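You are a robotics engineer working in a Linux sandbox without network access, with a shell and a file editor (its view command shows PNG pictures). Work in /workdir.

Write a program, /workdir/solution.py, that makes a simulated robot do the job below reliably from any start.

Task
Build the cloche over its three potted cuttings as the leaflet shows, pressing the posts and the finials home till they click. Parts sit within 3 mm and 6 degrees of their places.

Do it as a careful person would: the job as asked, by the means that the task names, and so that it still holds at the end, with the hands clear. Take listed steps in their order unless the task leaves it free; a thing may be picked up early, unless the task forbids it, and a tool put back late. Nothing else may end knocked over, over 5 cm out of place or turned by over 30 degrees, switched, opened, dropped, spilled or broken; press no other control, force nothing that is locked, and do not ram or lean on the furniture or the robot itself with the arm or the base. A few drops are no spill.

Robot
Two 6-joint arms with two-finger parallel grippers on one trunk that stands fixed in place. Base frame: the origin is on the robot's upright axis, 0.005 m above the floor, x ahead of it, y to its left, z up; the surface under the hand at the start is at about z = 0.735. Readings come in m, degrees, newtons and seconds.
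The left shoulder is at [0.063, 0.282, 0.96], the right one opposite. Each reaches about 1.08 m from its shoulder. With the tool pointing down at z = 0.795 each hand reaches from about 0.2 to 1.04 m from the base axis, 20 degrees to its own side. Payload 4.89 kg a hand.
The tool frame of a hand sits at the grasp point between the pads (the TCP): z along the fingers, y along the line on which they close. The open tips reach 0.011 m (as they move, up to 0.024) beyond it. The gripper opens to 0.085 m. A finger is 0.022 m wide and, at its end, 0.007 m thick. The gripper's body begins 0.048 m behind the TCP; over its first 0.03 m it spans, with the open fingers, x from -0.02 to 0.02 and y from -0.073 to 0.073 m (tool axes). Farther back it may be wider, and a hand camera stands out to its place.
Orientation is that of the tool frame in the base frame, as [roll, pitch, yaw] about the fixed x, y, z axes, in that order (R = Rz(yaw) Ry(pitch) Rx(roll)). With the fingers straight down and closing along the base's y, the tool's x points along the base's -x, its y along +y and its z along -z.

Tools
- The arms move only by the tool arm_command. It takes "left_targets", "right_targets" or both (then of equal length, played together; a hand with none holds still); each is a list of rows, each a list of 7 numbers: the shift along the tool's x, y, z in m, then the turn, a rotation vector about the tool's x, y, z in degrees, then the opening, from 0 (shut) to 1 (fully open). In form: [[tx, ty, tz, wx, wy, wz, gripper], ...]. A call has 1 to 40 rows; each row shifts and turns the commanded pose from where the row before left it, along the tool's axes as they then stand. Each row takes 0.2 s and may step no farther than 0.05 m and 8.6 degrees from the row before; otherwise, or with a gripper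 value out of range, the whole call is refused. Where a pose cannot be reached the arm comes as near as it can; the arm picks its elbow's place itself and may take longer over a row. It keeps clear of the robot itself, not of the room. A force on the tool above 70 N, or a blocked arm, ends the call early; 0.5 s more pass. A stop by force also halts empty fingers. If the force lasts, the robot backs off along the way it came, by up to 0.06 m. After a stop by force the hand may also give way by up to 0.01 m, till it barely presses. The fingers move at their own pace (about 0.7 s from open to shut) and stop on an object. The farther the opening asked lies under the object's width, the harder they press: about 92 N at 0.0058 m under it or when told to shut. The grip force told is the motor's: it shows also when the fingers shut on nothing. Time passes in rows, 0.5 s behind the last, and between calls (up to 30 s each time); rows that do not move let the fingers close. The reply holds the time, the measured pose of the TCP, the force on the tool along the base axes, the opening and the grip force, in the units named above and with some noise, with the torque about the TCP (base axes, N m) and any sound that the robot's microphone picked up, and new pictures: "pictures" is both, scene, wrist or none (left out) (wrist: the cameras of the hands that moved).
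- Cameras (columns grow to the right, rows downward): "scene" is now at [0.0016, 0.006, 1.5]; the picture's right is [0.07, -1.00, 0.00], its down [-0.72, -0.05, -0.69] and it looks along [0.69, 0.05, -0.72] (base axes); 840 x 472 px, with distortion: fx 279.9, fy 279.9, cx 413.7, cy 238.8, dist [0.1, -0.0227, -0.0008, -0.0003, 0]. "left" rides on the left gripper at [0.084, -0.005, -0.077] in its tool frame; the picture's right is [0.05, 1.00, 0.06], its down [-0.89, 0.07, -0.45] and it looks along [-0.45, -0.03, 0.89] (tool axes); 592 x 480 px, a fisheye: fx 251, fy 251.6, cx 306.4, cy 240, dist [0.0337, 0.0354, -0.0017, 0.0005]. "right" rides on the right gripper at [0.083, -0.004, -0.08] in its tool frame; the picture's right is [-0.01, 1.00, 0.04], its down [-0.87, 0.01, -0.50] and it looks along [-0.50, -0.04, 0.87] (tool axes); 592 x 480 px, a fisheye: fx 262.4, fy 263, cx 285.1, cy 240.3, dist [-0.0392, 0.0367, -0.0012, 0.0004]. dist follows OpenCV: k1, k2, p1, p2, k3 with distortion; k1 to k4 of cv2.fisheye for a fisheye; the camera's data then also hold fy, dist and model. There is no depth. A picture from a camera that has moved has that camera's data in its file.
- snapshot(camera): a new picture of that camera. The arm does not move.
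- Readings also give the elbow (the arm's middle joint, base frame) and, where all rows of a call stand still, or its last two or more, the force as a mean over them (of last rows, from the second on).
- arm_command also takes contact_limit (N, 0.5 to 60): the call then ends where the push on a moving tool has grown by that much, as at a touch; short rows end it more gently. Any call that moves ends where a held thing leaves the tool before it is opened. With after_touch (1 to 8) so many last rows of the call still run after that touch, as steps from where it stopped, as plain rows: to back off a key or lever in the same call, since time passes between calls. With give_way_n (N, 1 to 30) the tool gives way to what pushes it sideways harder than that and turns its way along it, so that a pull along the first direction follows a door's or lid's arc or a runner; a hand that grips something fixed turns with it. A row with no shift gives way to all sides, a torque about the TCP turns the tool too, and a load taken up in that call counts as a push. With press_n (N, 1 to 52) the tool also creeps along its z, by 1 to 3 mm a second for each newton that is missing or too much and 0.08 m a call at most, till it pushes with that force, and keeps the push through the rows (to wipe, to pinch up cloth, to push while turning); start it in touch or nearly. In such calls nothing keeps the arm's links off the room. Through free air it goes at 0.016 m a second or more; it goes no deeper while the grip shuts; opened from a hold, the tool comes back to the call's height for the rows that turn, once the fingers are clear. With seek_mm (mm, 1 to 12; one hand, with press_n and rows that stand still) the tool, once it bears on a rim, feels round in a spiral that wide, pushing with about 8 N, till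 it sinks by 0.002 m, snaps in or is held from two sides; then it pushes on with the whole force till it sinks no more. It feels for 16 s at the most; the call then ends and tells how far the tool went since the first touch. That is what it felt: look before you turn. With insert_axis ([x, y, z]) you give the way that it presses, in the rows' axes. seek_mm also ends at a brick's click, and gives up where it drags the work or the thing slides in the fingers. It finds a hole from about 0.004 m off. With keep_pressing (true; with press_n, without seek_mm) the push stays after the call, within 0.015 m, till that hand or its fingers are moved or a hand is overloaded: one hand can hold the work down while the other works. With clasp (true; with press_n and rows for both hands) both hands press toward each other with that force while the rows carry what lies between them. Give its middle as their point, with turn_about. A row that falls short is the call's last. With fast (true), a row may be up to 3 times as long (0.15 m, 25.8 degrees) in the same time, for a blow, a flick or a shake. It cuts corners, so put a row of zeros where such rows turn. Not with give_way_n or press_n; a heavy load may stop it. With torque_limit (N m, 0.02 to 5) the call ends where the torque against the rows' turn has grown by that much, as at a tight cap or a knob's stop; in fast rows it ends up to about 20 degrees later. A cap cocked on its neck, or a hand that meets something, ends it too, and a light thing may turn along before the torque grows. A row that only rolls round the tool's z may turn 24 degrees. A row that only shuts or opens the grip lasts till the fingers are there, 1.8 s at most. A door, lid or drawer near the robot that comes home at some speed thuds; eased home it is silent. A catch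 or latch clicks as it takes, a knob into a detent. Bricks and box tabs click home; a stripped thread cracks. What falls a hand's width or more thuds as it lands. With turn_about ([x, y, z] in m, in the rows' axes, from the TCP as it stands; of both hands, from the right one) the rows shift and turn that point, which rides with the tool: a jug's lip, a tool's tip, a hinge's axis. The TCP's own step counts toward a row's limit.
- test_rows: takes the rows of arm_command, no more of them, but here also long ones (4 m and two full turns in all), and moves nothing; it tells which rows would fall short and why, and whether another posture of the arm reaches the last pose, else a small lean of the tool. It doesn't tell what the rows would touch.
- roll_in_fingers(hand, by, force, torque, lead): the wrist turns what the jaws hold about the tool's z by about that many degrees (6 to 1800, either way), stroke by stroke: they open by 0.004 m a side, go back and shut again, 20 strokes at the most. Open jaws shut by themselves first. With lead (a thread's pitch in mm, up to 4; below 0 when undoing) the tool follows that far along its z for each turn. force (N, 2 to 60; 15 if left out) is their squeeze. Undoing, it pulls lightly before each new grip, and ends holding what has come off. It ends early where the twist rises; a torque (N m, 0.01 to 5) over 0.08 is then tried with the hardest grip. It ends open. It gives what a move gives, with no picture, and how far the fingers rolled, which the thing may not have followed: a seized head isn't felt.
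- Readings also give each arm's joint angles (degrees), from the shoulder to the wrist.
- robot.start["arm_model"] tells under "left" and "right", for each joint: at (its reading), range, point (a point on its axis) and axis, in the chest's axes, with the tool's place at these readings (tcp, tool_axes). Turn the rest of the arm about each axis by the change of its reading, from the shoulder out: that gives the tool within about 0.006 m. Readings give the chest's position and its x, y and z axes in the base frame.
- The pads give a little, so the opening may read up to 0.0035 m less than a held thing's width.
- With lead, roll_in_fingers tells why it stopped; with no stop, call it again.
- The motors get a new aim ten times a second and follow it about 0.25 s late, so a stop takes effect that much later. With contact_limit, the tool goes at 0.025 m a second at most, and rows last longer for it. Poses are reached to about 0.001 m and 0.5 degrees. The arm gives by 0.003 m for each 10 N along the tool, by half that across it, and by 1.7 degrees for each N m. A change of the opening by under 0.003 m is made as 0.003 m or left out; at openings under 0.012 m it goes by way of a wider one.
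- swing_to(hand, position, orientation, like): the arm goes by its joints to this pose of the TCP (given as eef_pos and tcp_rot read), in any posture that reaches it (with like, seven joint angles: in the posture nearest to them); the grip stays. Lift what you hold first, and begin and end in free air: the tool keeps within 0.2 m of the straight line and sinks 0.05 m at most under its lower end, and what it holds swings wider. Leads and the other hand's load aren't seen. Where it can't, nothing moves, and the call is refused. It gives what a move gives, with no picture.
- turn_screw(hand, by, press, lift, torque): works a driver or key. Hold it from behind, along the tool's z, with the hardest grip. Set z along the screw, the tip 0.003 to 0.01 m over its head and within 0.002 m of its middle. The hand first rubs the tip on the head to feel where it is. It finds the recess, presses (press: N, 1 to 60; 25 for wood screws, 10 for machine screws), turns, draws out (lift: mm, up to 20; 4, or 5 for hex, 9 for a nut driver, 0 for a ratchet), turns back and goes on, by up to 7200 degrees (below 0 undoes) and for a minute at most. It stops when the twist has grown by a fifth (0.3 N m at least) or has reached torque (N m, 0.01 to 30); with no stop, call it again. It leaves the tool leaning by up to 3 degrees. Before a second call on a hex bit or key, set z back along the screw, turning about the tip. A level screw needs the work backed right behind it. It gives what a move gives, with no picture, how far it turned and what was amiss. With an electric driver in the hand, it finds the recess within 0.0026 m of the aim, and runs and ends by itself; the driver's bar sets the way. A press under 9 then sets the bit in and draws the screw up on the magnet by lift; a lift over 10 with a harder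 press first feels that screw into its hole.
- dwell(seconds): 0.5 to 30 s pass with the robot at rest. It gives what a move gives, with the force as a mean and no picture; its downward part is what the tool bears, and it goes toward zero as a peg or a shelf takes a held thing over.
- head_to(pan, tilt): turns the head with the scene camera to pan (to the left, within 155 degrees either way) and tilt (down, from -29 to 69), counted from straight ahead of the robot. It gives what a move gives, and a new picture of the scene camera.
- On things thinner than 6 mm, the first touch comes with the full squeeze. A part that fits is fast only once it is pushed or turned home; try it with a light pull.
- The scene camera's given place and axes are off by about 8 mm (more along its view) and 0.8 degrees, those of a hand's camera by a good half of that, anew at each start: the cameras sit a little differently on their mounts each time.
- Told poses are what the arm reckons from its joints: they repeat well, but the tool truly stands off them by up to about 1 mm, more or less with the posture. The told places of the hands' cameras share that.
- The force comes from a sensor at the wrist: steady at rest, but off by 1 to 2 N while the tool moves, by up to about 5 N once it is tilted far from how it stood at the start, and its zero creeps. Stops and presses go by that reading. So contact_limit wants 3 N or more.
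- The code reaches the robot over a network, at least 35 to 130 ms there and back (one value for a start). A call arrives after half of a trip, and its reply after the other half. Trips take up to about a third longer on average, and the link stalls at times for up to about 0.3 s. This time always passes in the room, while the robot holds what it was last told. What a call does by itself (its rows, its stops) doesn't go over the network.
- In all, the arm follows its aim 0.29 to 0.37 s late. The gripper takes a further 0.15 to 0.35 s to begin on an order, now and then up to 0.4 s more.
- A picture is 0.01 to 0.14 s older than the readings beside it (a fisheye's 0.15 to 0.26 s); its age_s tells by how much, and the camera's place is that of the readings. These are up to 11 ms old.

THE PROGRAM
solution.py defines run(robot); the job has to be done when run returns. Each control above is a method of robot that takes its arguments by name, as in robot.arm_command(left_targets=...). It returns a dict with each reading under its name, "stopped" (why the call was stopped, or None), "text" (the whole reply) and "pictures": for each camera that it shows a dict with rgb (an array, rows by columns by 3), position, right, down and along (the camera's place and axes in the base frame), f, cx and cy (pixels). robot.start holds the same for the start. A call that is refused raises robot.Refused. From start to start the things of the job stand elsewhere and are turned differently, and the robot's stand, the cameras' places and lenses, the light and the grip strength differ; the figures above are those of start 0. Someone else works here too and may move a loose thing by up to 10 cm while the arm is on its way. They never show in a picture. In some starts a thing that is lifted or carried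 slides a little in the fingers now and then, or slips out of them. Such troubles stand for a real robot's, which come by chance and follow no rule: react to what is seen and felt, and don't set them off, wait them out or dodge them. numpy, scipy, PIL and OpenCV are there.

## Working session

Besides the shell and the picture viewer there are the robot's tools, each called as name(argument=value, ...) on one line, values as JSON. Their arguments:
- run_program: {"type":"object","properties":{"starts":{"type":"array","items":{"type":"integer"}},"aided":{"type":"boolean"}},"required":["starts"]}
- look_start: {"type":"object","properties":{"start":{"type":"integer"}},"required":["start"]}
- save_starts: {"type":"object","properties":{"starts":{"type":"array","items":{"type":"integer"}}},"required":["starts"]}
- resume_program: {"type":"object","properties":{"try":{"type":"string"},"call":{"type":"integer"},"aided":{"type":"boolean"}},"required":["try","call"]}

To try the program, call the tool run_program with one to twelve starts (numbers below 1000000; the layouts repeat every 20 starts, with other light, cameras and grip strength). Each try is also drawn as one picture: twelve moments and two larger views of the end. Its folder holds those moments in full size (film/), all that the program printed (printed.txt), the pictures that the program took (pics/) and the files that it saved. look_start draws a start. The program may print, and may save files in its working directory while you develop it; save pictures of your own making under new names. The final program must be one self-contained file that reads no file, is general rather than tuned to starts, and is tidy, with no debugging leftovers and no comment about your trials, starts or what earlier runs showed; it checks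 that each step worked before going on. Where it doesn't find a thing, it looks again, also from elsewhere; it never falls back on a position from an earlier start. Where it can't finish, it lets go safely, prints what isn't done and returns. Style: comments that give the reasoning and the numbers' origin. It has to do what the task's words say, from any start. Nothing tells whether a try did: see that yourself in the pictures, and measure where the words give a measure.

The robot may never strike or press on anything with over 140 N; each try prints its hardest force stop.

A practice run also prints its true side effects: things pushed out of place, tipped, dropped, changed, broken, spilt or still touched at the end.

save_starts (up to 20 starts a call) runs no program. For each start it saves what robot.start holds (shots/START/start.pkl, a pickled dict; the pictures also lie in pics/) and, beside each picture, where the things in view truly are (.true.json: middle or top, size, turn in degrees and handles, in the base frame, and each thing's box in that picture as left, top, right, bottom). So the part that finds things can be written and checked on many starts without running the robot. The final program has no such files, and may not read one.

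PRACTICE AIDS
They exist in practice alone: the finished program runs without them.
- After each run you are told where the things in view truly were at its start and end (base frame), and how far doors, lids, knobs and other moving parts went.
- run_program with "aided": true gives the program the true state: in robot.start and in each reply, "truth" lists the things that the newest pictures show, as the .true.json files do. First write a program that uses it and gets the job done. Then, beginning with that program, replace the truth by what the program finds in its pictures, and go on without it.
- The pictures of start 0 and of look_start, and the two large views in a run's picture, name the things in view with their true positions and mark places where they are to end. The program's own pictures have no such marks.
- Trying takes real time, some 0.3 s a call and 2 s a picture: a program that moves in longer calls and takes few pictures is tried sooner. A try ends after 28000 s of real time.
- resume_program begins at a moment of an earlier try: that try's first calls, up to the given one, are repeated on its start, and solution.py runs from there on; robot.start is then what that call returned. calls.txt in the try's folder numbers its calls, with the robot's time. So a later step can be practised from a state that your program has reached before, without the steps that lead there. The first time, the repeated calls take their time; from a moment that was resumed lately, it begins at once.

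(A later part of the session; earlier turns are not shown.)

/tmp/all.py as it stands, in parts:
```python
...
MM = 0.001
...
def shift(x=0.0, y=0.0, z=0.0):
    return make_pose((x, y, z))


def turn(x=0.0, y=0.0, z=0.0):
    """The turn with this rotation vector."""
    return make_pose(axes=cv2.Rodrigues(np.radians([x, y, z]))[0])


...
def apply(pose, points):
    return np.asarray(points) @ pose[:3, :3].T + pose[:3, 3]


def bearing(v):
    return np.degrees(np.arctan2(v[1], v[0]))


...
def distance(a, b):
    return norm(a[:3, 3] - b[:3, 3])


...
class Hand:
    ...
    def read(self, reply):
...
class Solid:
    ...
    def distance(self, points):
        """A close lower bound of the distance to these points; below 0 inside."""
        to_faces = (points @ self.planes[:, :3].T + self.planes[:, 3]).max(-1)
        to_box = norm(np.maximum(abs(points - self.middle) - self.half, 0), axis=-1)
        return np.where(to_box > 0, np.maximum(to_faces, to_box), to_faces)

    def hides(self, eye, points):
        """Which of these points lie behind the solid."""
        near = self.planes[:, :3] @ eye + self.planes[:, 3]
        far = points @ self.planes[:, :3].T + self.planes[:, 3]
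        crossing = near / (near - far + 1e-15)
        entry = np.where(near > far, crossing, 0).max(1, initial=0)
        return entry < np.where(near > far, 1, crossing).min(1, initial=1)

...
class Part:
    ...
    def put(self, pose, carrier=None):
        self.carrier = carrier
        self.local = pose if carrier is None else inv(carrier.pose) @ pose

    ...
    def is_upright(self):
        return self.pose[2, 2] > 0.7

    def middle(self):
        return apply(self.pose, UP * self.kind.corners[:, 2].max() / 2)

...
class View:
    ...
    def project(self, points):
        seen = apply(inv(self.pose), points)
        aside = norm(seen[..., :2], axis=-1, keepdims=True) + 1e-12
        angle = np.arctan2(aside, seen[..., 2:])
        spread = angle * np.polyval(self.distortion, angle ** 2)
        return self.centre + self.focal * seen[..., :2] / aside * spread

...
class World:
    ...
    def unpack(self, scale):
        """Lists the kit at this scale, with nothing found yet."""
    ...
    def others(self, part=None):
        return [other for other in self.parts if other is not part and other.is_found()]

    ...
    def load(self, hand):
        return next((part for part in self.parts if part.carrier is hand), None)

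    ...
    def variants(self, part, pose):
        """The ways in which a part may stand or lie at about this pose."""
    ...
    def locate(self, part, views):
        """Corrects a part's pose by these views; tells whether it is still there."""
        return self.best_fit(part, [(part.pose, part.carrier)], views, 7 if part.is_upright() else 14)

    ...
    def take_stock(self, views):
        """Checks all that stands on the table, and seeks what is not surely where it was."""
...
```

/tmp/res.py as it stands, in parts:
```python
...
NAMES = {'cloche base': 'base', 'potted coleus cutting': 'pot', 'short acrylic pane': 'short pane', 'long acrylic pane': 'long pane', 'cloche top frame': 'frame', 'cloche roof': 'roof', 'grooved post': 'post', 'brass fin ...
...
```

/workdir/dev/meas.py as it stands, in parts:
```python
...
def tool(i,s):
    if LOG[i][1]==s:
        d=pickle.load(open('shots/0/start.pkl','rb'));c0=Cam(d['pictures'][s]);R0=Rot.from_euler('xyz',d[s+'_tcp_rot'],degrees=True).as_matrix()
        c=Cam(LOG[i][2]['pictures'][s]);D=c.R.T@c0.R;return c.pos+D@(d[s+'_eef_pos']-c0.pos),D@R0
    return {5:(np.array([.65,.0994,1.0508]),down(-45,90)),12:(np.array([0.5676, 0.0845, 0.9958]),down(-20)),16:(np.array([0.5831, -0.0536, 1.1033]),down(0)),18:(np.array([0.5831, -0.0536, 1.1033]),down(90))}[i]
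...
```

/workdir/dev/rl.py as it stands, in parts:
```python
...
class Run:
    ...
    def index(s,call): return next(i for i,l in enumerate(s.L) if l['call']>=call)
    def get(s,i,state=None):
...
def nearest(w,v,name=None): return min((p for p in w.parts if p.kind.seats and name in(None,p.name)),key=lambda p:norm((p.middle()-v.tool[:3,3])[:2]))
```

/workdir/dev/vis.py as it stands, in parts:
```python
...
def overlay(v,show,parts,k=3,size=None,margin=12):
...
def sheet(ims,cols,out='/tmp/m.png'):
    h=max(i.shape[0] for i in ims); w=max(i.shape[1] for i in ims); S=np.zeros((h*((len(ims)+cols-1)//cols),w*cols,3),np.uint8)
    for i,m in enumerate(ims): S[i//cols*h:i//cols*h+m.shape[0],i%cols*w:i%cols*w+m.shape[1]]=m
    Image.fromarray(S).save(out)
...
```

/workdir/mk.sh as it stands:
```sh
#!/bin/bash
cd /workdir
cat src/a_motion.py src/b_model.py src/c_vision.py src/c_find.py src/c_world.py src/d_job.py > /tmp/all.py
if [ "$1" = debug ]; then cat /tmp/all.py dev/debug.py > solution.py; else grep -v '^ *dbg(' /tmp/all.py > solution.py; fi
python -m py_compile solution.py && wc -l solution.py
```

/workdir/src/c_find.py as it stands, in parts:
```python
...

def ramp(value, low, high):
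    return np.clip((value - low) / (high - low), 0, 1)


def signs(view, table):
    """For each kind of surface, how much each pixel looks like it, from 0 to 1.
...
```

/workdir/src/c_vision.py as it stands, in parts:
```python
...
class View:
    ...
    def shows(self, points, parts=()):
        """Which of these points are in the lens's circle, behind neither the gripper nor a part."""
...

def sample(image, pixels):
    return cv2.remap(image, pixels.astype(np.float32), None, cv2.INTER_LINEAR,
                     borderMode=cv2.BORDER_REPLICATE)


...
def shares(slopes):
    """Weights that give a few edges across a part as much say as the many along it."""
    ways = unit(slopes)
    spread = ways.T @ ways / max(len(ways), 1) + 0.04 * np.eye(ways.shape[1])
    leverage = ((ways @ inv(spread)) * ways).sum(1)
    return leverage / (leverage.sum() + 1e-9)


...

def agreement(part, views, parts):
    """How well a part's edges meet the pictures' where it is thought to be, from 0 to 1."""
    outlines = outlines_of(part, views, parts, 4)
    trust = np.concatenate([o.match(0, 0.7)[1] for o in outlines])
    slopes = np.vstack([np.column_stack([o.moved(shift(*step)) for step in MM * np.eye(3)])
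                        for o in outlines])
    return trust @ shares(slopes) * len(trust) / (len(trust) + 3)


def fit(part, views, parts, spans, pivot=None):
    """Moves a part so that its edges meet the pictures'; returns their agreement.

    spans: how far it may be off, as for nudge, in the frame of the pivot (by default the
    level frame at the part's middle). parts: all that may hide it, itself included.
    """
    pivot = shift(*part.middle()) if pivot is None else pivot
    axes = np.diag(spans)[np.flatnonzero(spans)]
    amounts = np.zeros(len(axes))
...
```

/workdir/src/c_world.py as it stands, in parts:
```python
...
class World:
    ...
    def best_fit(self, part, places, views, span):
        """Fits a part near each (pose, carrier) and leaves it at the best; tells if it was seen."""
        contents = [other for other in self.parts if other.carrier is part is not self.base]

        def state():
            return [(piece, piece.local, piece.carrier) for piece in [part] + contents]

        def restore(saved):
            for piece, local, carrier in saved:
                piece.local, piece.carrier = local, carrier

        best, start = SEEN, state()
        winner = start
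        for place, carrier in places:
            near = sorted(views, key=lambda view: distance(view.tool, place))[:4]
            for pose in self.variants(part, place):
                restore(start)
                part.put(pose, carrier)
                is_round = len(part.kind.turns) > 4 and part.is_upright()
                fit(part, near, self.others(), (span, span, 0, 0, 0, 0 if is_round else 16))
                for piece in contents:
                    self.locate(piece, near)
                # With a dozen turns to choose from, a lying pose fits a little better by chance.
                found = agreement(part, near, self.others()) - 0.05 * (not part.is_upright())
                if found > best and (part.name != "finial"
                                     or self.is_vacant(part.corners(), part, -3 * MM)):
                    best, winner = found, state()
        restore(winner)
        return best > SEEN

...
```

View /workdir/runs/019_start23/film.png

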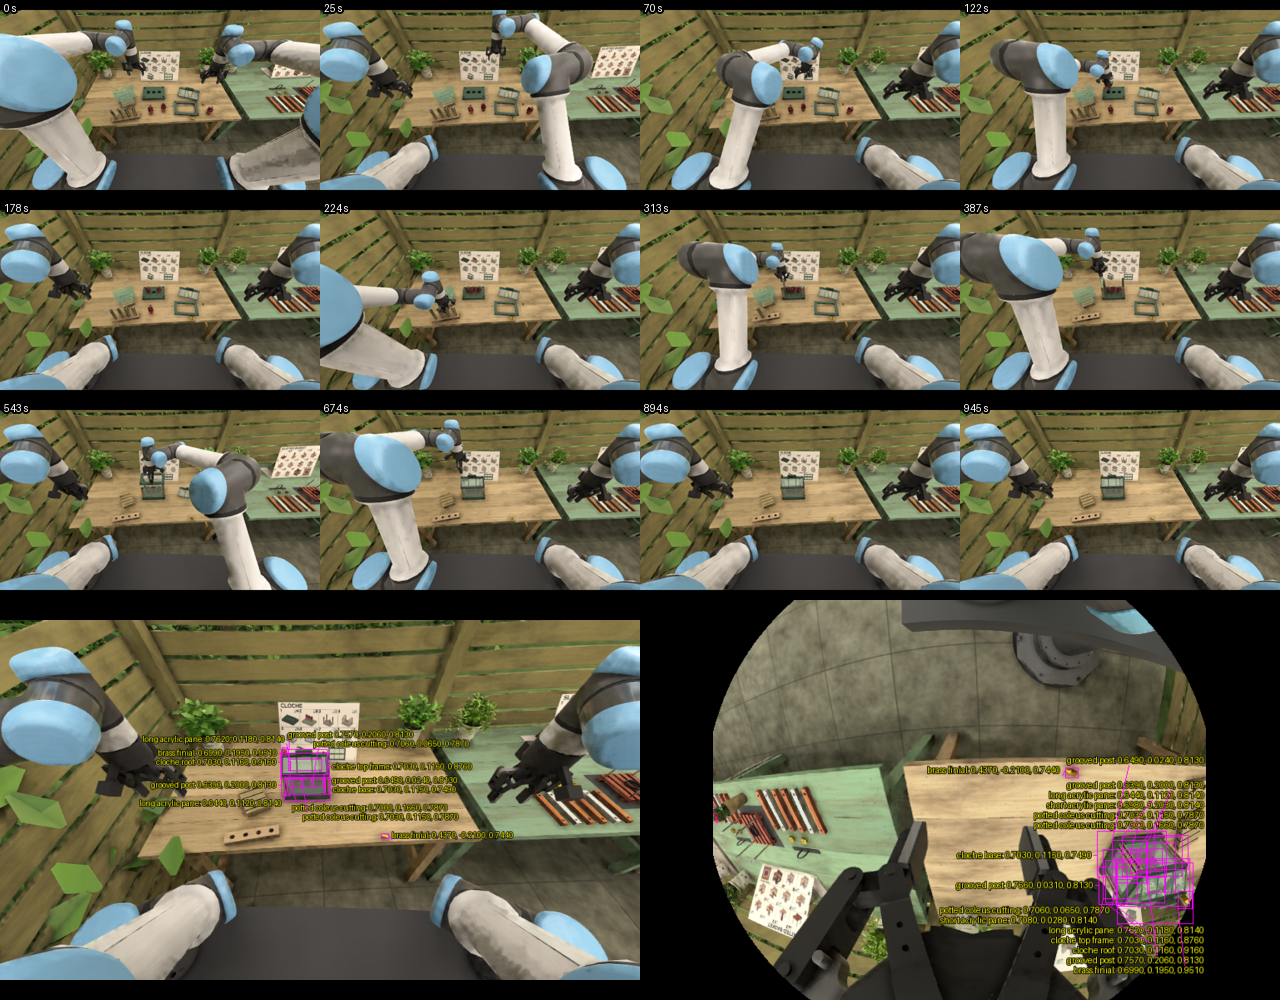

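```bash
cd /workdir && export OMP_NUM_THREADS=1 && grep -v "stock [^f]" runs/019_start53/dbg.txt | grep -E "finial|SETBACK" | cut -c1-120 | head -60; echo; grep -v "stock [^f]" runs/019_start51/dbg.txt | grep -E "finial|SETBACK" | cut -c1-120; sed -n '/def overlay/,/def loadcal/p' dev/vis.py
```

```text
  43 stock finial [ 777.6 -368.5  742. ] 0.76 err [-0.8  0.7  2. ] yaw 14.4 tilt 90
  43 stock finial [532.4 -19.7 742. ] 0.67 err [-0.3 -0.4  2. ] yaw 15.7 tilt 90
 103 locate finial True 0.52 moved [9.6 2.2] err [ 5.  -1.5  1.7] yaw 20.0 tilt 90 BIG
 105 locate finial True 0.64 moved [ 8.4 -0.7] err [11.5  0.3  2. ] yaw 16.0 tilt 90 BIG
 107 locate finial True 0.57 moved [-18.   -1.3] err [-0.3 -0.6  2. ] yaw 15.9 tilt 90
 107 SETBACK it is unclear how the finial lies
 126 stock finial [ 777.  -367.3  742. ] 0.76 err [-0.5  0.5  2. ] yaw 18.3 tilt 90
 126 stock finial [531.7 -19.9 742. ] 0.71 err [ 0.4 -0.2  2. ] yaw 15.9 tilt 90
 129 locate finial True 0.53 moved [9.7 1.9] err [ 5.6 -1.   1.7] yaw 20.0 tilt 90 BIG
 131 locate finial True 0.62 moved [-9.5 -1.6] err [ 0.2 -0.7  2. ] yaw 15.1 tilt 90
 133 locate finial True 0.5 moved [9.6 2.2] err [ 5.5 -1.6  1.7] yaw 20.0 tilt 90 BIG
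 133 SETBACK it is unclear how the finial lies
 152 stock finial [ 777.2 -367.5  742. ] 0.73 err [-0.4 -0.1  2. ] yaw 15.0 tilt 90
 152 stock finial [531.  -19.6 742. ] 0.74 err [ 1.1 -0.2  2. ] yaw 17.1 tilt 90
 155 locate finial True 0.48 moved [10.4  1.1] err [ 5.6 -0.6  1.7] yaw 20.0 tilt 90 BIG
 157 locate finial True 0.6 moved [ 0.8 -0.1] err [ 4.8 -0.4  1.7] yaw 20.0 tilt 90 BIG
 161 grip finial left 15.5 78.3 [ 0.   0.3 -0. ] [-0.   0.  -0.1] posture 0.47 -38 154 lean 60
 166 touch finial 12.69
 167 held finial 0.37 [0. 0. 0.] err [ 2.8 -5.8 -3.8] yaw -0.3 tilt 178 BIG
 171 touch finial 12.87
 175 touch finial 12.81
 179 touch finial 13.01
 183 touch finial 12.91
 184 held finial 0.41 [-0. -0. -0.] err [ 3.4 -5.9 -3.9] yaw 0.1 tilt 179 BIG
 188 touch finial 12.77
 191 SETBACK the finial does not come down on the table
 198 touch finial -0.07
 219 stock finial [ 777.5 -367.5  742. ] 0.64 err [-1.   0.6  2. ] yaw 17.7 tilt 90
 219 stock finial [533.  -20.1 742. ] 0.69 err [0.  0.4 1. ] yaw 2.0 tilt 90
 494 finial cost 14.08
 497 locate finial True 0.66 moved [17.1  5.6] err [10.7  3.2  2. ] yaw 16.6 tilt 90 BIG
 499 locate finial True 0.66 moved [0.2 0.3] err [10.5  2.9  2. ] yaw 16.1 tilt 90 BIG
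 503 grip finial right 15.2 78.5 [ 0.  0. -0.] [ 0. -0.  0.] posture 0.63 -0 -23 lean 0
 510 touch finial 0.02
 513 finial cost 9.64
 515 locate finial True 0.76 moved [-17.7  -0.3] err [-1.2  0.4  1. ] yaw 0.6 tilt 90
 517 locate finial True 0.79 moved [-0.7  0.3] err [-0.5  0.2  1. ] yaw 0.7 tilt 90
 521 grip finial right 15.2 78.3 [-0.  -0.1 -0. ] [0. 0. 0.] posture 0.73 -3 3 lean 45
 528 touch finial 1.58
 533 locate finial True 0.81 moved [-1.7 -1.8] err [-0.3 -0.2  1.7] yaw -8.0 tilt 0
 537 grip finial right 15.2 78.7 [ 0.  0. -0.] [0. 0. 0.] posture 0.52 -0 5 lean 0
 540 held finial 0.76 [0. 0. 0.] err [ 0.6 -0.6  1.4] yaw -8.0 tilt 1
 547 touch finial 0.77
 553 SET finial True 0.66 err [-0.1  1.3  0.8] yaw -8.9 tilt 0
 553 finial cost inf
 555 locate finial True 0.66 moved [ 0.3 -0.2] err [-0.2 -0.1  1. ] yaw -0.8 tilt 90
 559 grip finial right 15.2 78.8 [ 0.  -0.1 -0. ] [ 0. -0. -0.] posture 0.53 0 25 lean 0
 566 touch finial -0.19
 569 finial cost 9.99
 571 locate finial True 0.85 moved [ 0.8 -1.5] err [-0.2  1.   1. ] yaw 0.0 tilt 90
 575 grip finial right 15.2 78.9 [-0.  0. -0.] [ 0. -0.  0.] posture 0.43 24 51 lean 30
 582 touch finial 0.47
 588 locate finial True 0.65 moved [1.5 0.3] err [-0.5 -0.3  1.7] yaw -8.0 tilt 0
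 590 locate finial True 0.68 moved [-0.   0.2] err [-0.5 -0.5  1.7] yaw -8.0 tilt 0
 594 grip finial left 15.2 78.6 [ 0.   0.4 -0. ] [ 0.1 -0.   0. ] posture 0.67 0 -38 lean 0
 597 held finial 0.37 [ 0. -0.  0.] err [-0.2 -0.4  2.2] yaw -13.0 tilt 1
 606 touch finial 0.67
 612 SET finial True 0.67 err [-0.4 -0.7  0.8] yaw -13.2 tilt 0

  43 stock finial [ 673.3 -144.1  752.4] 0.64 err [ 0.5 -0.4  0.6] yaw 6.8 tilt 90
  43 stock finial [ 619.4 -189.   752.4] 0.67 err [-0.5 -0.4  0.6] yaw 1.8 tilt 90
 373 finial cost 10.12
 376 locate finial True 0.74 moved [ 1.7 -1.5] err [0.6 0.5 0.6] yaw -0.3 tilt 90
 380 grip finial right 14.8 52.5 [-0.  -0.4 -0. ] [-0.2 -0.  -0.2] posture 0.73 33 -41 lean 45
 382 SETBACK the right arm was stopped: stopped in row 25 (right hand): the held thing left the tool; the commanded pose
 404 stock finial [ 619.7 -189.5  752.4] 0.59 err [-0.2 -0.5  0.6] yaw -1.2 tilt 90
 404 stock finial [558.8  91.9 752.4] 0.51 err [ 1.5 -0.5  0.6] yaw 4.3 tilt 90
 404 finial cost 9.9
 406 locate finial True 0.74 moved [-0.8  0.9] err [-0.2 -0.5  0.6] yaw 3.2 tilt 90
 410 grip finial right 15.2 52.6 [ 0.   0.8 -0. ] [-0.2  0.  -0.2] posture 0.73 15 -16 lean 45
 417 touch finial 1.32
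 422 locate finial True 0.68 moved [-0.3 -0.5] err [ 0.3 -0.5  0.2] yaw 30.0 tilt 0
 424 locate finial True 0.68 moved [ 0.1 -0.2] err [ 0.2 -0.2  0.2] yaw 30.0 tilt 0
 428 grip finial right 14.8 53.1 [ 0. -0. -0.] [-0.1 -0.  -0. ] posture 0.54 0 15 lean 0
 431 held finial 0.42 [0. 0. 0.] err [0.2 0.4 0.7] yaw 33.2 tilt 0
 440 touch finial 1.39
 451 SET finial True 0.6 err [-0.1  0.5  0.8] yaw 32.8 tilt 0
 451 finial cost inf
 454 locate finial True 0.53 moved [12.3  4.1] err [ 2.9 -0.  -1.8] yaw 23.0 tilt 90 BIG
 457 locate finial True 0.55 moved [-9.9 -5.4] err [-0.5 -0.6  0.6] yaw -1.0 tilt 90
 460 locate finial True 0.58 moved [8.1 4.1] err [ 4.7  1.3 -1.8] yaw 23.0 tilt 90 BIG
 460 SETBACK it is unclear how the finial lies
 479 stock finial [592.3 190.  935.2] 0.72 err [-0.3 -1.   0.8] yaw 32.7 tilt 0
 479 stock finial [559.9  91.6 752.4] 0.52 err [ 0.6 -1.1  0.6] yaw 1.2 tilt 90
 479 finial cost inf
 482 locate finial True 0.53 moved [8.5 3.3] err [ 5.5  1.1 -1.8] yaw 23.0 tilt 90 BIG
 485 locate finial True 0.56 moved [-7.5 -4.4] err [-0.1 -0.6  0.6] yaw -2.0 tilt 90
 488 locate finial True 0.56 moved [8.  4.3] err [ 5.1  1.2 -1.8] yaw 23.0 tilt 90 BIG
 488 SETBACK it is unclear how the finial lies
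 507 stock finial [591.9 189.3 935.2] 0.71 err [ 0.1 -0.3  0.8] yaw 32.6 tilt 0
 507 stock finial [567.   96.4 752.4] 0.56 err [ 0.6 12.7  0.6] yaw -3.1 tilt 90 BIG
 507 finial cost 9.77
 510 locate finial True 0.79 moved [-5.9 -6. ] err [-0.4 -0.2  0.6] yaw -0.4 tilt 90
 510 SETBACK no hand can take the finial to its place
 529 stock finial [592.  189.6 935.2] 0.78 err [-0.  -0.6  0.8] yaw 32.7 tilt 0
 529 stock finial [560.4  91.4 752.4] 0.6 err [ 0.1 -0.8  0.6] yaw 1.1 tilt 90
 529 finial cost inf
 532 locate finial True 0.61 moved [ 0.7 -0.2] err [-0.5 -0.8  0.6] yaw 0.2 tilt 90
 536 grip finial left 14.8 52.0 [ 0.   0.1 -0. ] [ 0. -0.  0.] posture 0.51 -0 -42 lean 0
 543 touch finial -0.12
 546 finial cost 9.73
 549 locate finial True 0.76 moved [ 0.5 -0.9] err [-0.2 -0.1  0.6] yaw 1.1 tilt 90
 553 grip finial right 14.8 52.9 [-0.  0. -0.] [0. 0. 0.] posture 0.38 -7 -7 lean 45
 560 touch finial 1.88
 566 locate finial True 0.66 moved [0.4 3.1] err [ 0.6 -0.1  0.2] yaw 3.0 tilt 0
 568 locate finial True 0.6 moved [-0.5 -0.2] err [1.1 0.  0.2] yaw 3.0 tilt 0
 572 grip finial left 14.8 52.6 [-0.   0.4 -0. ] [ 0.1 -0.  -0. ] posture 0.53 0 -28 lean 0
 575 held finial 0.38 [ 0. -0.  0.] err [-0.2 -1.1  0.2] yaw 3.8 tilt 1
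 585 touch finial 1.09
 592 SET finial True 0.43 err [-0.1 -1.6  0.8] yaw 3.7 tilt 0
def overlay(v,show,parts,k=3,size=None,margin=12):
    O=[Outline(v,p,parts,4) for p in show]; O=[o for o in O if len(o.points)]
    if not O: return np.zeros((size or 10,size or 10,3),np.uint8)
    px=np.vstack([o.pixels for o in O]); lo=px.min(0)-margin; hi=px.max(0)+margin
    if size: k=size/(hi-lo).max(); c=(lo+hi)/2; lo=c-size/k/2; wh=(size,size)
    else: wh=tuple(((hi-lo)*k).astype(int))
    im=cv2.warpAffine(v.rgb,np.array([[k,0,-lo[0]*k],[0,k,-lo[1]*k]]),wh,flags=cv2.INTER_CUBIC); im=(im*min(2,230/np.percentile(im,97))).clip(0,255).astype(np.uint8)
    for o in O:
        pl,tr=o.match(np.zeros(len(o.points)),.7)
        for p,t in zip(o.pixels,tr): cv2.circle(im,tuple(np.rint((p-lo)*k*16).astype(int)),22,(0,255,0) if t>.4 else (255,0,0),-1,cv2.LINE_AA,4)
    return im
def sheet(ims,cols,out='/tmp/m.png'):
    h=max(i.shape[0] for i in ims); w=max(i.shape[1] for i in ims); S=np.zeros((h*((len(ims)+cols-1)//cols),w*cols,3),np.uint8)
    for i,m in enumerate(ims): S[i//cols*h:i//cols*h+m.shape[0],i%cols*w:i%cols*w+m.shape[1]]=m
    Image.fromarray(S).save(out)
def loadcal(s,tags=None):
```

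```bash
cd /workdir/dev && export OMP_NUM_THREADS=1 && cat > t_x.py <<'E'
from rl import *
ims=[]
for d,calls in (('019_start53',(103,105,107,497,515,555)),('019_start51',(454,457,376,422,566,549))):
    r=Run(d)
    for c in calls:
        w,v=r.get(r.index(c)); p=nearest(w,v,'finial')
        px=v.project(p.middle()); k=3.2; lo=px-40
        im=cv2.warpAffine(v.rgb,np.array([[k,0,-lo[0]*k],[0,k,-lo[1]*k]]),(256,256),flags=cv2.INTER_CUBIC).clip(0,255).astype(np.uint8)
        w.locate(p,[v]); ims+=[im,overlay(v,[p],w.others(),size=256,margin=20)]
sheet(ims,6)
E
python t_x.py
```

```text
(no output)
```

View /tmp/m.png

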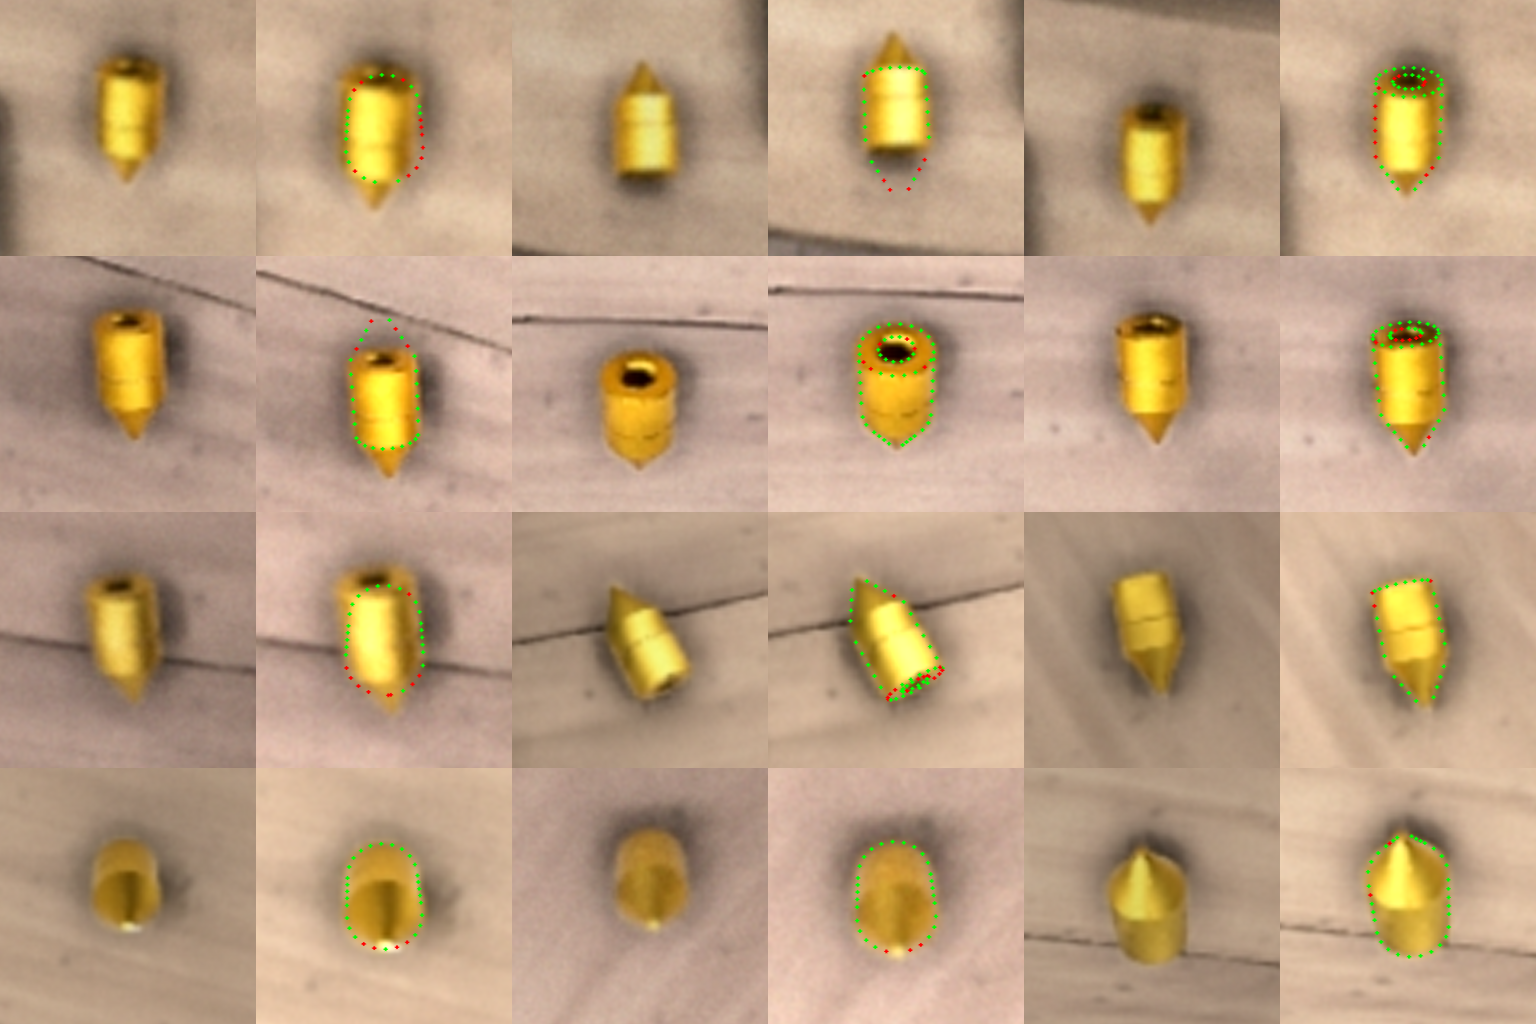

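```bash
cd /workdir && export OMP_NUM_THREADS=1 && python - <<'E'
import re
p='src/c_vision.py'; s=open(p).read()
new='''def overlap(finial, views, parts):
    """How well a finial's silhouette meets the yellow in the pictures, from 0 to 1.

    The highlights on the brass are sharper than its outline, so edges alone may get it reversed.
    """
    middle, both, either = finial.middle(), 0.0, 1.0
    for view in views:
        eye = view.pose[:3, 3]
        across = np.linalg.svd([middle - eye])[2][1:]
        points = middle + np.mgrid[-26:27, -26:27].reshape(2, -1).T @ across * MM
        points = points[view.shows(points, [part for part in parts if part is not finial])]
        if len(points):
            logs = np.log(sample(view.rgb, view.project(points)[None])[0] + 4)
            yellow = logs[:, 1] - logs[:, 2]
            yellow = ramp(yellow - np.median(yellow), 0.12, 0.4)
            behind = apply(inv(finial.pose), np.vstack([eye, 2 * points - eye]))
            covered = finial.kind.solids[0].hides(behind[0], behind[1:])
            both += np.minimum(yellow, covered).sum()
            either += np.maximum(yellow, covered).sum()
    return both / either


def fit('''
s=s.replace('def fit(',new,1)
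s=s.replace('''def sample(image, pixels):''','''def ramp(value, low, high):
    return np.clip((value - low) / (high - low), 0, 1)


def sample(image, pixels):''',1)
open(p,'w').write(s)
p='src/c_find.py'; s=open(p).read()
s=s.replace('''def ramp(value, low, high):
    return np.clip((value - low) / (high - low), 0, 1)


''','',1)
open(p,'w').write(s)
E
./mk.sh debug; cd dev; cat > t_dir.py <<'E'
from rl import *
out=[]
for d in sys.argv[2:]:
    r=Run(d)
    for i,l in enumerate(r.L):
        if l['tag']=='pick':
            w,v=r.get(i); p=nearest(w,v)
            if p.name=='finial':
                t=min((t for t in v.truth if 'finial' in t['name']),key=lambda t:norm(t['centre']-p.middle()),default=None)
                if t is None or norm(t['centre']-p.middle())>.02: continue
                R=[]
                for pose in w.variants(p,p.pose):
                    p.put(pose); q=fit(p,[v],w.others(),(14,14,0,0,0,0 if p.is_upright() else 16))
                    R.append((q,overlap(p,[v],w.others()),p.is_upright(),bearing(p.pose[:3,2]),norm((t['centre']-p.middle())[:2])*1e3))
                out.append((d[-11:],v.call,t['tilt'],t['yaw'],np.array(R)))
pickle.dump(out,open(sys.argv[1],'wb'))
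E
R=$(ls -d ../runs/01[4579]_start*); (python t_dir.py /tmp/a.pkl $(echo "$R" | awk 'NR%2==0') & python t_dir.py /tmp/b.pkl $(echo "$R" | awk 'NR%2==1'); wait); cat > t_x.py <<'E'
import pickle,numpy as np
O=pickle.load(open('/tmp/a.pkl','rb'))+pickle.load(open('/tmp/b.pkl','rb'))
print(len(O))
for name,f in (('old',lambda R:R[:,0]+.05*R[:,2]),('ov',lambda R:R[:,1]),('1:1',lambda R:(R[:,0]+R[:,1])/2),('1:2',lambda R:(R[:,0]+2*R[:,1])/3),('1:4',lambda R:(R[:,0]+4*R[:,1])/5)):
    bad=[];M=[];S=[]
    for d,c,tilt,yaw,R in O:
        s=f(R); b=s.argmax()
        other=(R[:,2]!=R[b,2])|((R[:,2]==0)&(abs((R[:,3]-R[b,3]+180)%360-180)>25))
        M.append(s[b]-s[other].max()); S.append(s[b])
        if R[b,4]>2.5 or (tilt<45)!=R[b,2]: bad.append((d,c,tilt,R[b].round(2).tolist()))
    print(name,len(bad),np.sort(M)[:10].round(2),np.sort(S)[:6].round(2),np.median(S))
    if name!='old': print(*bad,sep='\n')
E
python t_x.py
```

```text
1675 solution.py
155
old 16 [0.   0.   0.   0.   0.   0.01 0.01 0.02 0.02 0.02] [0.51 0.53 0.55 0.56 0.56 0.57] 0.7358280324741295
ov 4 [0.01 0.03 0.03 0.04 0.04 0.04 0.04 0.05 0.05 0.05] [0.4  0.65 0.71 0.71 0.72 0.73] 0.8942458629608154
('017_start27', 394, 90, [0.44, 0.87, 1.0, 0.0, 1.16])
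('/014_start0', 427, 180, [0.52, 0.84, 1.0, 0.0, 6.45])
('017_start25', 334, 90, [0.74, 0.73, 0.0, -27.37, 3.85])
('017_start25', 400, 0, [0.71, 0.88, 1.0, 0.0, 2.65])
1:1 3 [0.03 0.05 0.05 0.05 0.06 0.06 0.06 0.07 0.08 0.08] [0.58 0.65 0.66 0.66 0.67 0.68] 0.7847739314337325
('/014_start0', 427, 180, [0.52, 0.84, 1.0, 0.0, 6.45])
('017_start25', 334, 90, [0.74, 0.73, 0.0, -27.37, 3.85])
('017_start25', 400, 0, [0.71, 0.88, 1.0, 0.0, 2.65])
1:2 3 [0.05 0.06 0.06 0.07 0.09 0.09 0.09 0.09 0.1  0.1 ] [0.52 0.68 0.68 0.71 0.71 0.72] 0.8212605375284955
('/014_start0', 427, 180, [0.52, 0.84, 1.0, 0.0, 6.45])
('017_start25', 334, 90, [0.74, 0.73, 0.0, -27.37, 3.85])
('017_start25', 400, 0, [0.71, 0.88, 1.0, 0.0, 2.65])
1:4 3 [0.04 0.05 0.06 0.07 0.07 0.08 0.09 0.09 0.09 0.1 ] [0.47 0.67 0.7  0.71 0.72 0.73] 0.847555172730068
('/014_start0', 427, 180, [0.52, 0.84, 1.0, 0.0, 6.45])
('017_start25', 334, 90, [0.74, 0.73, 0.0, -27.37, 3.85])
('017_start25', 400, 0, [0.71, 0.88, 1.0, 0.0, 2.65])
```

```bash
cd /workdir && export OMP_NUM_THREADS=1 && cat dev/t_slide.py dev/t_stock.py; python - <<'E'
p='src/c_vision.py'; s=open(p).read()
a=s.index('def agreement('); b=s.index('def overlap('); c=s.index('def fit(')
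ag=s[a:b].replace('''    return trust @ shares(slopes) * len(trust) / (len(trust) + 3)
''','''    by_edges = trust @ shares(slopes) * len(trust) / (len(trust) + 3)
    # The highlights on brass are sharper than its outline, so edges alone may get it reversed.
    return (by_edges + 2 * overlap(part, views, parts)) / 3 if part.name == "finial" else by_edges
''').replace("How well a part's edges meet the pictures' where","How well a part suits the pictures where")
ov=s[b:c].replace('''from 0 to 1.

    The highlights on the brass are sharper than its outline, so edges alone may get it reversed.
    """''','from 0 to 1."""')
open(p,'w').write(s[:a]+ov+ag+s[c:])
p='src/c_world.py'; s=open(p).read()
s=s.replace('''                # With a dozen turns to choose from, a lying pose fits a little better by chance.
                found = agreement(part, near, self.others()) - 0.05 * (not part.is_upright())
''','''                found = agreement(part, near, self.others())
''')
open(p,'w').write(s)
E
./mk.sh debug; cd dev; cat > t_x.py <<'E'
from rl import *
for d in sys.argv[1:]:
    r=Run(d); o=[]
    for i,l in enumerate(r.L):
        if l['tag']=='install':
            w,v=r.get(i); p=nearest(w,v)
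            if p.name=='finial':
                w.locate(w.base,[v]); o.append('S %.2f'%fit(p,[v],w.others(),(2.5,2.5,2.5,0,0,0)))
        if l['tag'] in('set_in','lower'):
            w,v=r.get(i); p=w.load(v.hand)
            if p is not None and p.name=='finial':
                pose=p.pose; level = shift(*v.tool[:3, 3]) @ turn(z=bearing(v.tool[:3, 1]) - 90)
                t=min((t for t in v.truth if 'finial' in t['name']),key=lambda t:norm(t['centre']-p.middle()),default=None)
                e=(t['centre']-p.middle())[2]*1e3 if t else 99
                a=fit(p,[v],w.others(),(1,1,1.5,0,1,0),level); p.put(shift(z=-13*MM)@pose,p.carrier); b=fit(p,[v],w.others(),(1,1,11,0,1,0),level)
                o.append('H %.2f/%.2f (%.0f; true %.0f)'%(a,b,(p.pose-pose)[2,3]*1e3,e))
    print(d[-7:],*o,sep=' | ')
E
python t_x.py ../runs/01[79]_start*
```

```text
from rl import *
def tr(p,v):
    t=min((t for t in v.truth if NAMES.get(t['name'])==p.name),key=lambda t:norm(t['centre']-p.middle())); return apply(inv(v.tool),np.array(t['centre']))*1e3,t['tilt']
n=0
for d in sys.argv[1:]:
    r=Run(d)
    for i,l in enumerate(r.L):
        if l['tag']=='set_in' and r.L[i-1]['tag']=='note_grip':
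            w,v=r.get(i); w0,v0=r.get(i-1,i); p=next(p for p in w.parts if p.carrier in w.hands); p0=w0.parts[w.parts.index(p)]
            (a,_),(b,tilt)=tr(p0,v0),tr(p,v); n+=1
            P=p.pose; level=shift(*v.tool[:3,3])@turn(z=bearing(v.tool[:3,1])-90)
            q0=agreement(p,[v],w.others()); qa=fit(p,[v],w.others(),(1,1,1.5,0,1,0),level)
            p.put(shift(z=-13*MM)@P,p.carrier); qb=fit(p,[v],w.others(),(1,1,11,0,1,0),level); dz=(p.pose-P)[2,3]*1e3
            if norm(b-a)>2 or tilt>1 or (qb>max(q0,qa) and dz<-2.5): print(d[-7:],v.call,p.name,'true',b-a,tilt,'q %.2f %.2f %.2f dz %.1f'%(q0,qa,qb,dz))
print(n)
from rl import *
for d in sys.argv[1:]:
    r=Run(d); V=[r.get(i,21)[1] for i in range(8)]; w=r.get(21)[0]; b=w.base.pose; w.unpack(w.scale); w.base.put(b); t0=time.time(); w.take_stock(V); T=sum((v.truth for v in V),[]); o=[]
    for p in w.parts:
        C=[t for t in T if NAMES.get(t['name'])==p.name]
        if C: o.append('%s %.0f'%(p.name[:3],min(norm(t['centre']-p.middle()) for t in C)*1e3))
    print(d[-7:],*o,'%.0fs'%(time.time()-t0),flush=True)
1673 solution.py
start14 | H 0.85/0.26 (-21; true 0) | S 0.73 | H 0.87/0.36 (-15; true 0) | S 0.73
start22 | H 0.89/0.40 (-15; true 1) | S 0.75 | H 0.91/0.59 (-5; true 1) | H 0.91/0.47 (-6; true 3) | S 0.76
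start25 | H 0.83/0.84 (-2; true 1) | S 0.81 | H 0.78/0.54 (-10; true -1) | H 0.87/0.52 (-9; true 2) | S 0.83
start27 | H 0.87/0.46 (-12; true 1) | S 0.84 | H 0.88/0.53 (-7; true 1) | S 0.83
start32 | H 0.89/0.50 (-8; true -0) | H 0.87/0.41 (-13; true -0) | S 0.74 | H 0.85/0.47 (-8; true -0) | S 0.72
start39 | H 0.87/0.39 (-16; true -0) | S 0.82 | H 0.86/0.55 (-5; true 0) | S 0.82
start23 | H 0.88/0.35 (-20; true 1) | S 0.79
start40 | H 0.89/0.31 (-19; true 1) | S 0.76 | H 0.83/0.30 (-20; true 1) | S 0.81
start51 | H 0.89/0.37 (-17; true 0) | S 0.73 | H 0.84/0.34 (-16; true 1) | S 0.79
start53 | H 0.59/0.26 (-14; true -4) | H 0.61/0.34 (-10; true -4) | H 0.88/0.47 (-11; true 1) | S 0.83 | H 0.84/0.39 (-16; true 1) | S 0.82
start55 | H 0.87/0.46 (-12; true 1) | S 0.86 | H 0.85/0.59 (-6; true 0) | S 0.82
start56 | H 0.82/0.28 (-16; true 1) | S 0.81 | H 0.86/0.36 (-16; true 1) | S 0.80
start57 | H 0.90/0.39 (-14; true 2) | S 0.82 | H 0.85/0.42 (-12; true 1) | S 0.72
start58 | H 0.88/0.46 (-8; true 0) | S 0.78 | H 0.87/0.47 (-10; true 1) | S 0.69
```

```bash
cd /workdir/dev && export OMP_NUM_THREADS=1 && cat > t_stock.py <<'E'
from rl import *
for d in sys.argv[1:]:
    r=Run(d); V=[r.get(i,21)[1] for i in range(8)]; w=r.get(21)[0]; b=w.base.pose; w.unpack(w.scale); w.base.put(b); t0=time.time(); w.take_stock(V); T=sum((v.truth for v in V),[]); o=[]; worst=0
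    for p in w.parts:
        C=[t for t in T if NAMES.get(t['name'])==p.name]
        if C:
            e=min(norm(t['centre']-p.middle()) for t in C)*1e3
            if p.name=='finial': o.append('fin %.0f %.2f'%(e,agreement(p,sorted(V,key=lambda v:distance(v.tool,p.pose))[:4],w.others())))
            else: worst=max(worst,e)
    print(d[-7:],*o,'rest %.0f'%worst,'%.0fs'%(time.time()-t0),flush=True)
E
R=$(ls -d ../runs/01[4579]_start*); (python t_stock.py $(echo "$R" | awk 'NR%2==0') & python t_stock.py $(echo "$R" | awk 'NR%2==1'); wait)
```

```text
_start1 fin 1 0.81 fin 1 0.70 rest 2 36s
_start0 fin 0 0.61 fin 1 0.73 rest 3 40s
start19 fin 1 0.72 fin 1 0.74 rest 2 39s
_start9 fin 1 0.65 fin 1 0.67 rest 1 44s
start23 fin 2 0.72 fin 2 0.75 rest 2 35s
start22 fin 3 0.57 fin 2 0.49 rest 8 39s
start25 fin 2 0.49 fin 2 0.53 rest 3 35s
start24 fin 0 0.77 fin 1 0.76 rest 1 41s
start27 fin 2 0.77 fin 3 0.74 rest 2 34s
start26 fin 2 0.76 fin 2 0.77 rest 2 37s
start30 fin 1 0.55 fin 1 0.56 rest 1 41s
start28 fin 1 0.79 fin 2 0.73 rest 2 36s
start22 fin 3 0.49 fin 2 0.57 rest 5 38s
start14 fin 1 0.56 fin 0 0.57 rest 2 41s
start27 fin 2 0.76 fin 2 0.78 rest 2 35s
start25 fin 1 0.49 fin 2 0.51 rest 4 37s
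start39 fin 1 0.65 fin 1 0.58 rest 2 41s
start32 fin 3 0.48 fin 4 0.46 rest 3 37s
start40 fin 1 0.72 fin 1 0.76 rest 2 36s
start23 fin 1 0.74 fin 2 0.75 rest 2 34s
start53 fin 2 0.78 fin 2 0.76 rest 2 40s
start51 fin 1 0.74 fin 1 0.76 rest 2 36s
start55 fin 1 0.59 fin 1 0.51 rest 2 36s
start56 fin 1 0.64 fin 1 0.69 rest 2 40s
start57 fin 2 0.68 fin 2 0.65 rest 3 37s
start58 fin 1 0.66 fin 3 0.56 rest 1 41s
```

```bash
cd /workdir/dev && export OMP_NUM_THREADS=1 && cat > t_x.py <<'E'
from rl import *
ims=[]
for d in ('017_start32','017_start25','017_start22','019_start55','017_start14'):
    r=Run(d); V=[r.get(i,21)[1] for i in range(8)]; w=r.get(21)[0]
    for p in w.parts:
        if p.name=='finial':
            near=sorted(V,key=lambda v:distance(v.tool,p.pose))[:4]; w.locate(p,near)
            a=agreement(p,near,w.others()); o=overlap(p,near,w.others())
            print(d,p.pose[:3,3],'blend %.2f edges %.2f overlap %.2f'%(a,3*a-2*o,o),[round(float(overlap(p,[v],w.others())),2) for v in near])
            ims+=[overlay(v,[p],w.others(),size=180,margin=14) for v in near]
sheet(ims,8)
E
python t_x.py
```

```text
017_start32 [ 0.71 -0.33  0.75] blend 0.47 edges 0.49 overlap 0.47 [0.56, 0.55, 0.41, 0.33]
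017_start32 [ 0.6  -0.29  0.75] blend 0.46 edges 0.49 overlap 0.44 [0.24, 0.39, 0.58, 0.57]
017_start25 [ 0.55 -0.34  0.74] blend 0.49 edges 0.58 overlap 0.45 [0.43, 0.33, 0.68, 0.42]
017_start25 [ 0.67 -0.11  0.74] blend 0.51 edges 0.55 overlap 0.49 [0.58, 0.51, 0.43, 0.43]
017_start22 [ 0.64 -0.41  0.74] blend 0.49 edges 0.51 overlap 0.49 [0.43, 0.63, 0.47, 0.4]
017_start22 [ 0.78 -0.32  0.74] blend 0.57 edges 0.54 overlap 0.59 [0.6, 0.35, 0.78, 0.64]
019_start55 [ 0.56 -0.48  0.75] blend 0.60 edges 0.71 overlap 0.54 [0.61, 0.0, 0.47, 0.0]
019_start55 [ 0.65 -0.5   0.75] blend 0.51 edges 0.63 overlap 0.45 [0.47, 0.49, 0.37, 0.0]
017_start14 [ 0.86 -0.33  0.74] blend 0.55 edges 0.70 overlap 0.48 [0.6, 0.36, 0.47, 0.0]
017_start14 [ 0.65 -0.1   0.74] blend 0.57 edges 0.66 overlap 0.53 [0.38, 0.45, 0.67, 0.59]
```

View /tmp/m.png

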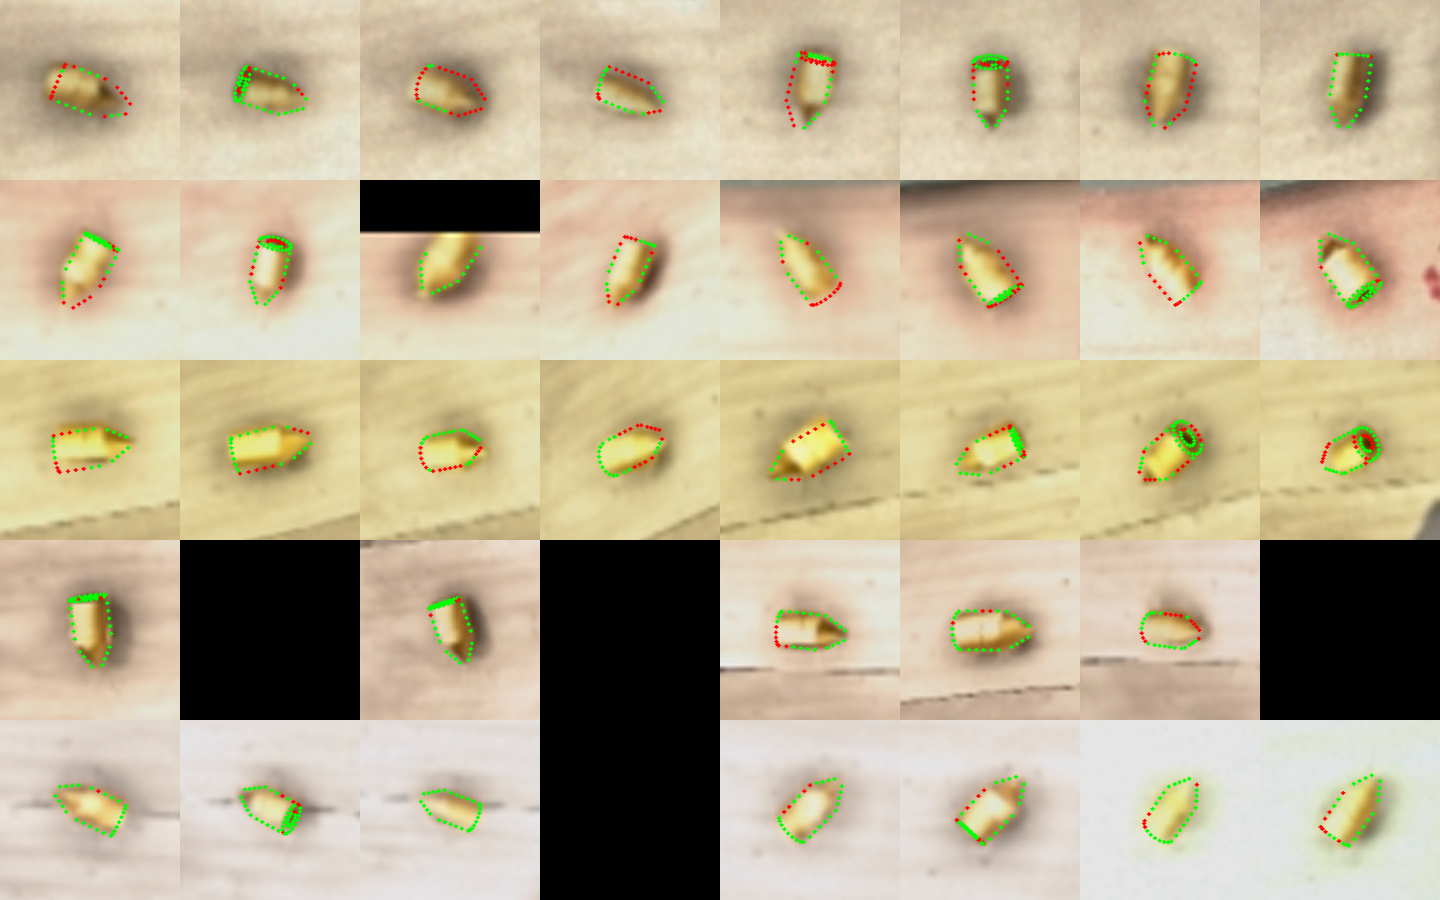

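```bash
cd /workdir && export OMP_NUM_THREADS=1 && python - <<'E'
p='src/c_vision.py'; s=open(p).read()
s=s.replace('''            yellow = logs[:, 1] - logs[:, 2]
            yellow = ramp(yellow - np.median(yellow), 0.12, 0.4)
''','''            yellow = logs[:, 1] - logs[:, 2] - np.median(logs[:, 1] - logs[:, 2])
            full = np.clip(np.percentile(yellow, 93), 0.15, 0.4)    # it fills a tenth of the window
            yellow = ramp(yellow, 0.4 * full, full)
''')
open(p,'w').write(s)
E
./mk.sh debug; cd dev; python t_x.py; R=$(ls -d ../runs/01[4579]_start*); (python t_dir.py /tmp/a.pkl $(echo "$R" | awk 'NR%2==0') & python t_dir.py /tmp/b.pkl $(echo "$R" | awk 'NR%2==1'); wait); python - <<'E'
import pickle,numpy as np
O=pickle.load(open('/tmp/a.pkl','rb'))+pickle.load(open('/tmp/b.pkl','rb'))
bad=[];M=[];S=[]
for d,c,tilt,yaw,R in O:
    s=R[:,0]; b=s.argmax()
    other=(R[:,2]!=R[b,2])|((R[:,2]==0)&(abs((R[:,3]-R[b,3]+180)%360-180)>25))
    M.append(s[b]-s[other].max()); S.append(s[b])
    if R[b,4]>2.5 or (tilt<45)!=R[b,2] or s[b]<.66: bad.append((d,c,tilt,R[b].round(2).tolist()))
print(len(bad),np.sort(M)[:10].round(2),np.sort(S)[:6].round(2),np.median(S)); print(*bad,sep='\n')
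E
```

```text
1674 solution.py
017_start32 [ 0.71 -0.33  0.75] blend 0.63 edges 0.49 overlap 0.70 [0.67, 0.79, 0.68, 0.66]
017_start32 [ 0.6  -0.29  0.75] blend 0.61 edges 0.49 overlap 0.68 [0.56, 0.71, 0.71, 0.74]
017_start25 [ 0.55 -0.34  0.74] blend 0.56 edges 0.58 overlap 0.54 [0.6, 0.49, 0.71, 0.44]
017_start25 [ 0.67 -0.11  0.74] blend 0.59 edges 0.55 overlap 0.62 [0.71, 0.7, 0.49, 0.56]
017_start22 [ 0.64 -0.41  0.74] blend 0.52 edges 0.51 overlap 0.53 [0.44, 0.62, 0.54, 0.54]
017_start22 [ 0.78 -0.32  0.74] blend 0.61 edges 0.54 overlap 0.65 [0.61, 0.52, 0.78, 0.72]
019_start55 [ 0.56 -0.48  0.75] blend 0.62 edges 0.71 overlap 0.58 [0.67, 0.0, 0.48, 0.0]
019_start55 [ 0.65 -0.5   0.75] blend 0.60 edges 0.63 overlap 0.58 [0.62, 0.55, 0.56, 0.0]
017_start14 [ 0.86 -0.33  0.74] blend 0.73 edges 0.70 overlap 0.75 [0.77, 0.72, 0.76, 0.0]
017_start14 [ 0.65 -0.1   0.74] blend 0.68 edges 0.66 overlap 0.69 [0.72, 0.71, 0.72, 0.63]
4 [0.05 0.06 0.06 0.07 0.08 0.09 0.09 0.09 0.1  0.1 ] [0.4  0.68 0.71 0.72 0.72 0.72] 0.829422096889184
('/014_start9', 354, 90, [0.4, 0.23, 0.0, 22.68, 0.44])
('/014_start0', 427, 180, [0.74, 0.85, 1.0, 0.0, 6.45])
('017_start25', 334, 90, [0.73, 0.72, 0.0, -27.37, 3.85])
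('017_start25', 400, 0, [0.82, 0.87, 1.0, 0.0, 2.65])
```

```bash
cd /workdir/dev && export OMP_NUM_THREADS=1 && cat > t_x.py <<'E'
from rl import *
ims=[]
for d,calls in (('014_start9',(354,)),('014_start0',(427,)),('017_start25',(334,400))):
    r=Run(d)
    for c in calls:
        w,v=r.get(r.index(c)); p=nearest(w,v,'finial')
        px=v.project(p.middle()); k=2.5; lo=px-60
        im=cv2.warpAffine(v.rgb,np.array([[k,0,-lo[0]*k],[0,k,-lo[1]*k]]),(300,300),flags=cv2.INTER_CUBIC).clip(0,255).astype(np.uint8)
        print(w.locate(p,[v])); ims+=[im,overlay(v,[p],w.others(),size=300,margin=20)]
sheet(ims,4)
E
python t_x.py
```

```text
False
True
True
True
```

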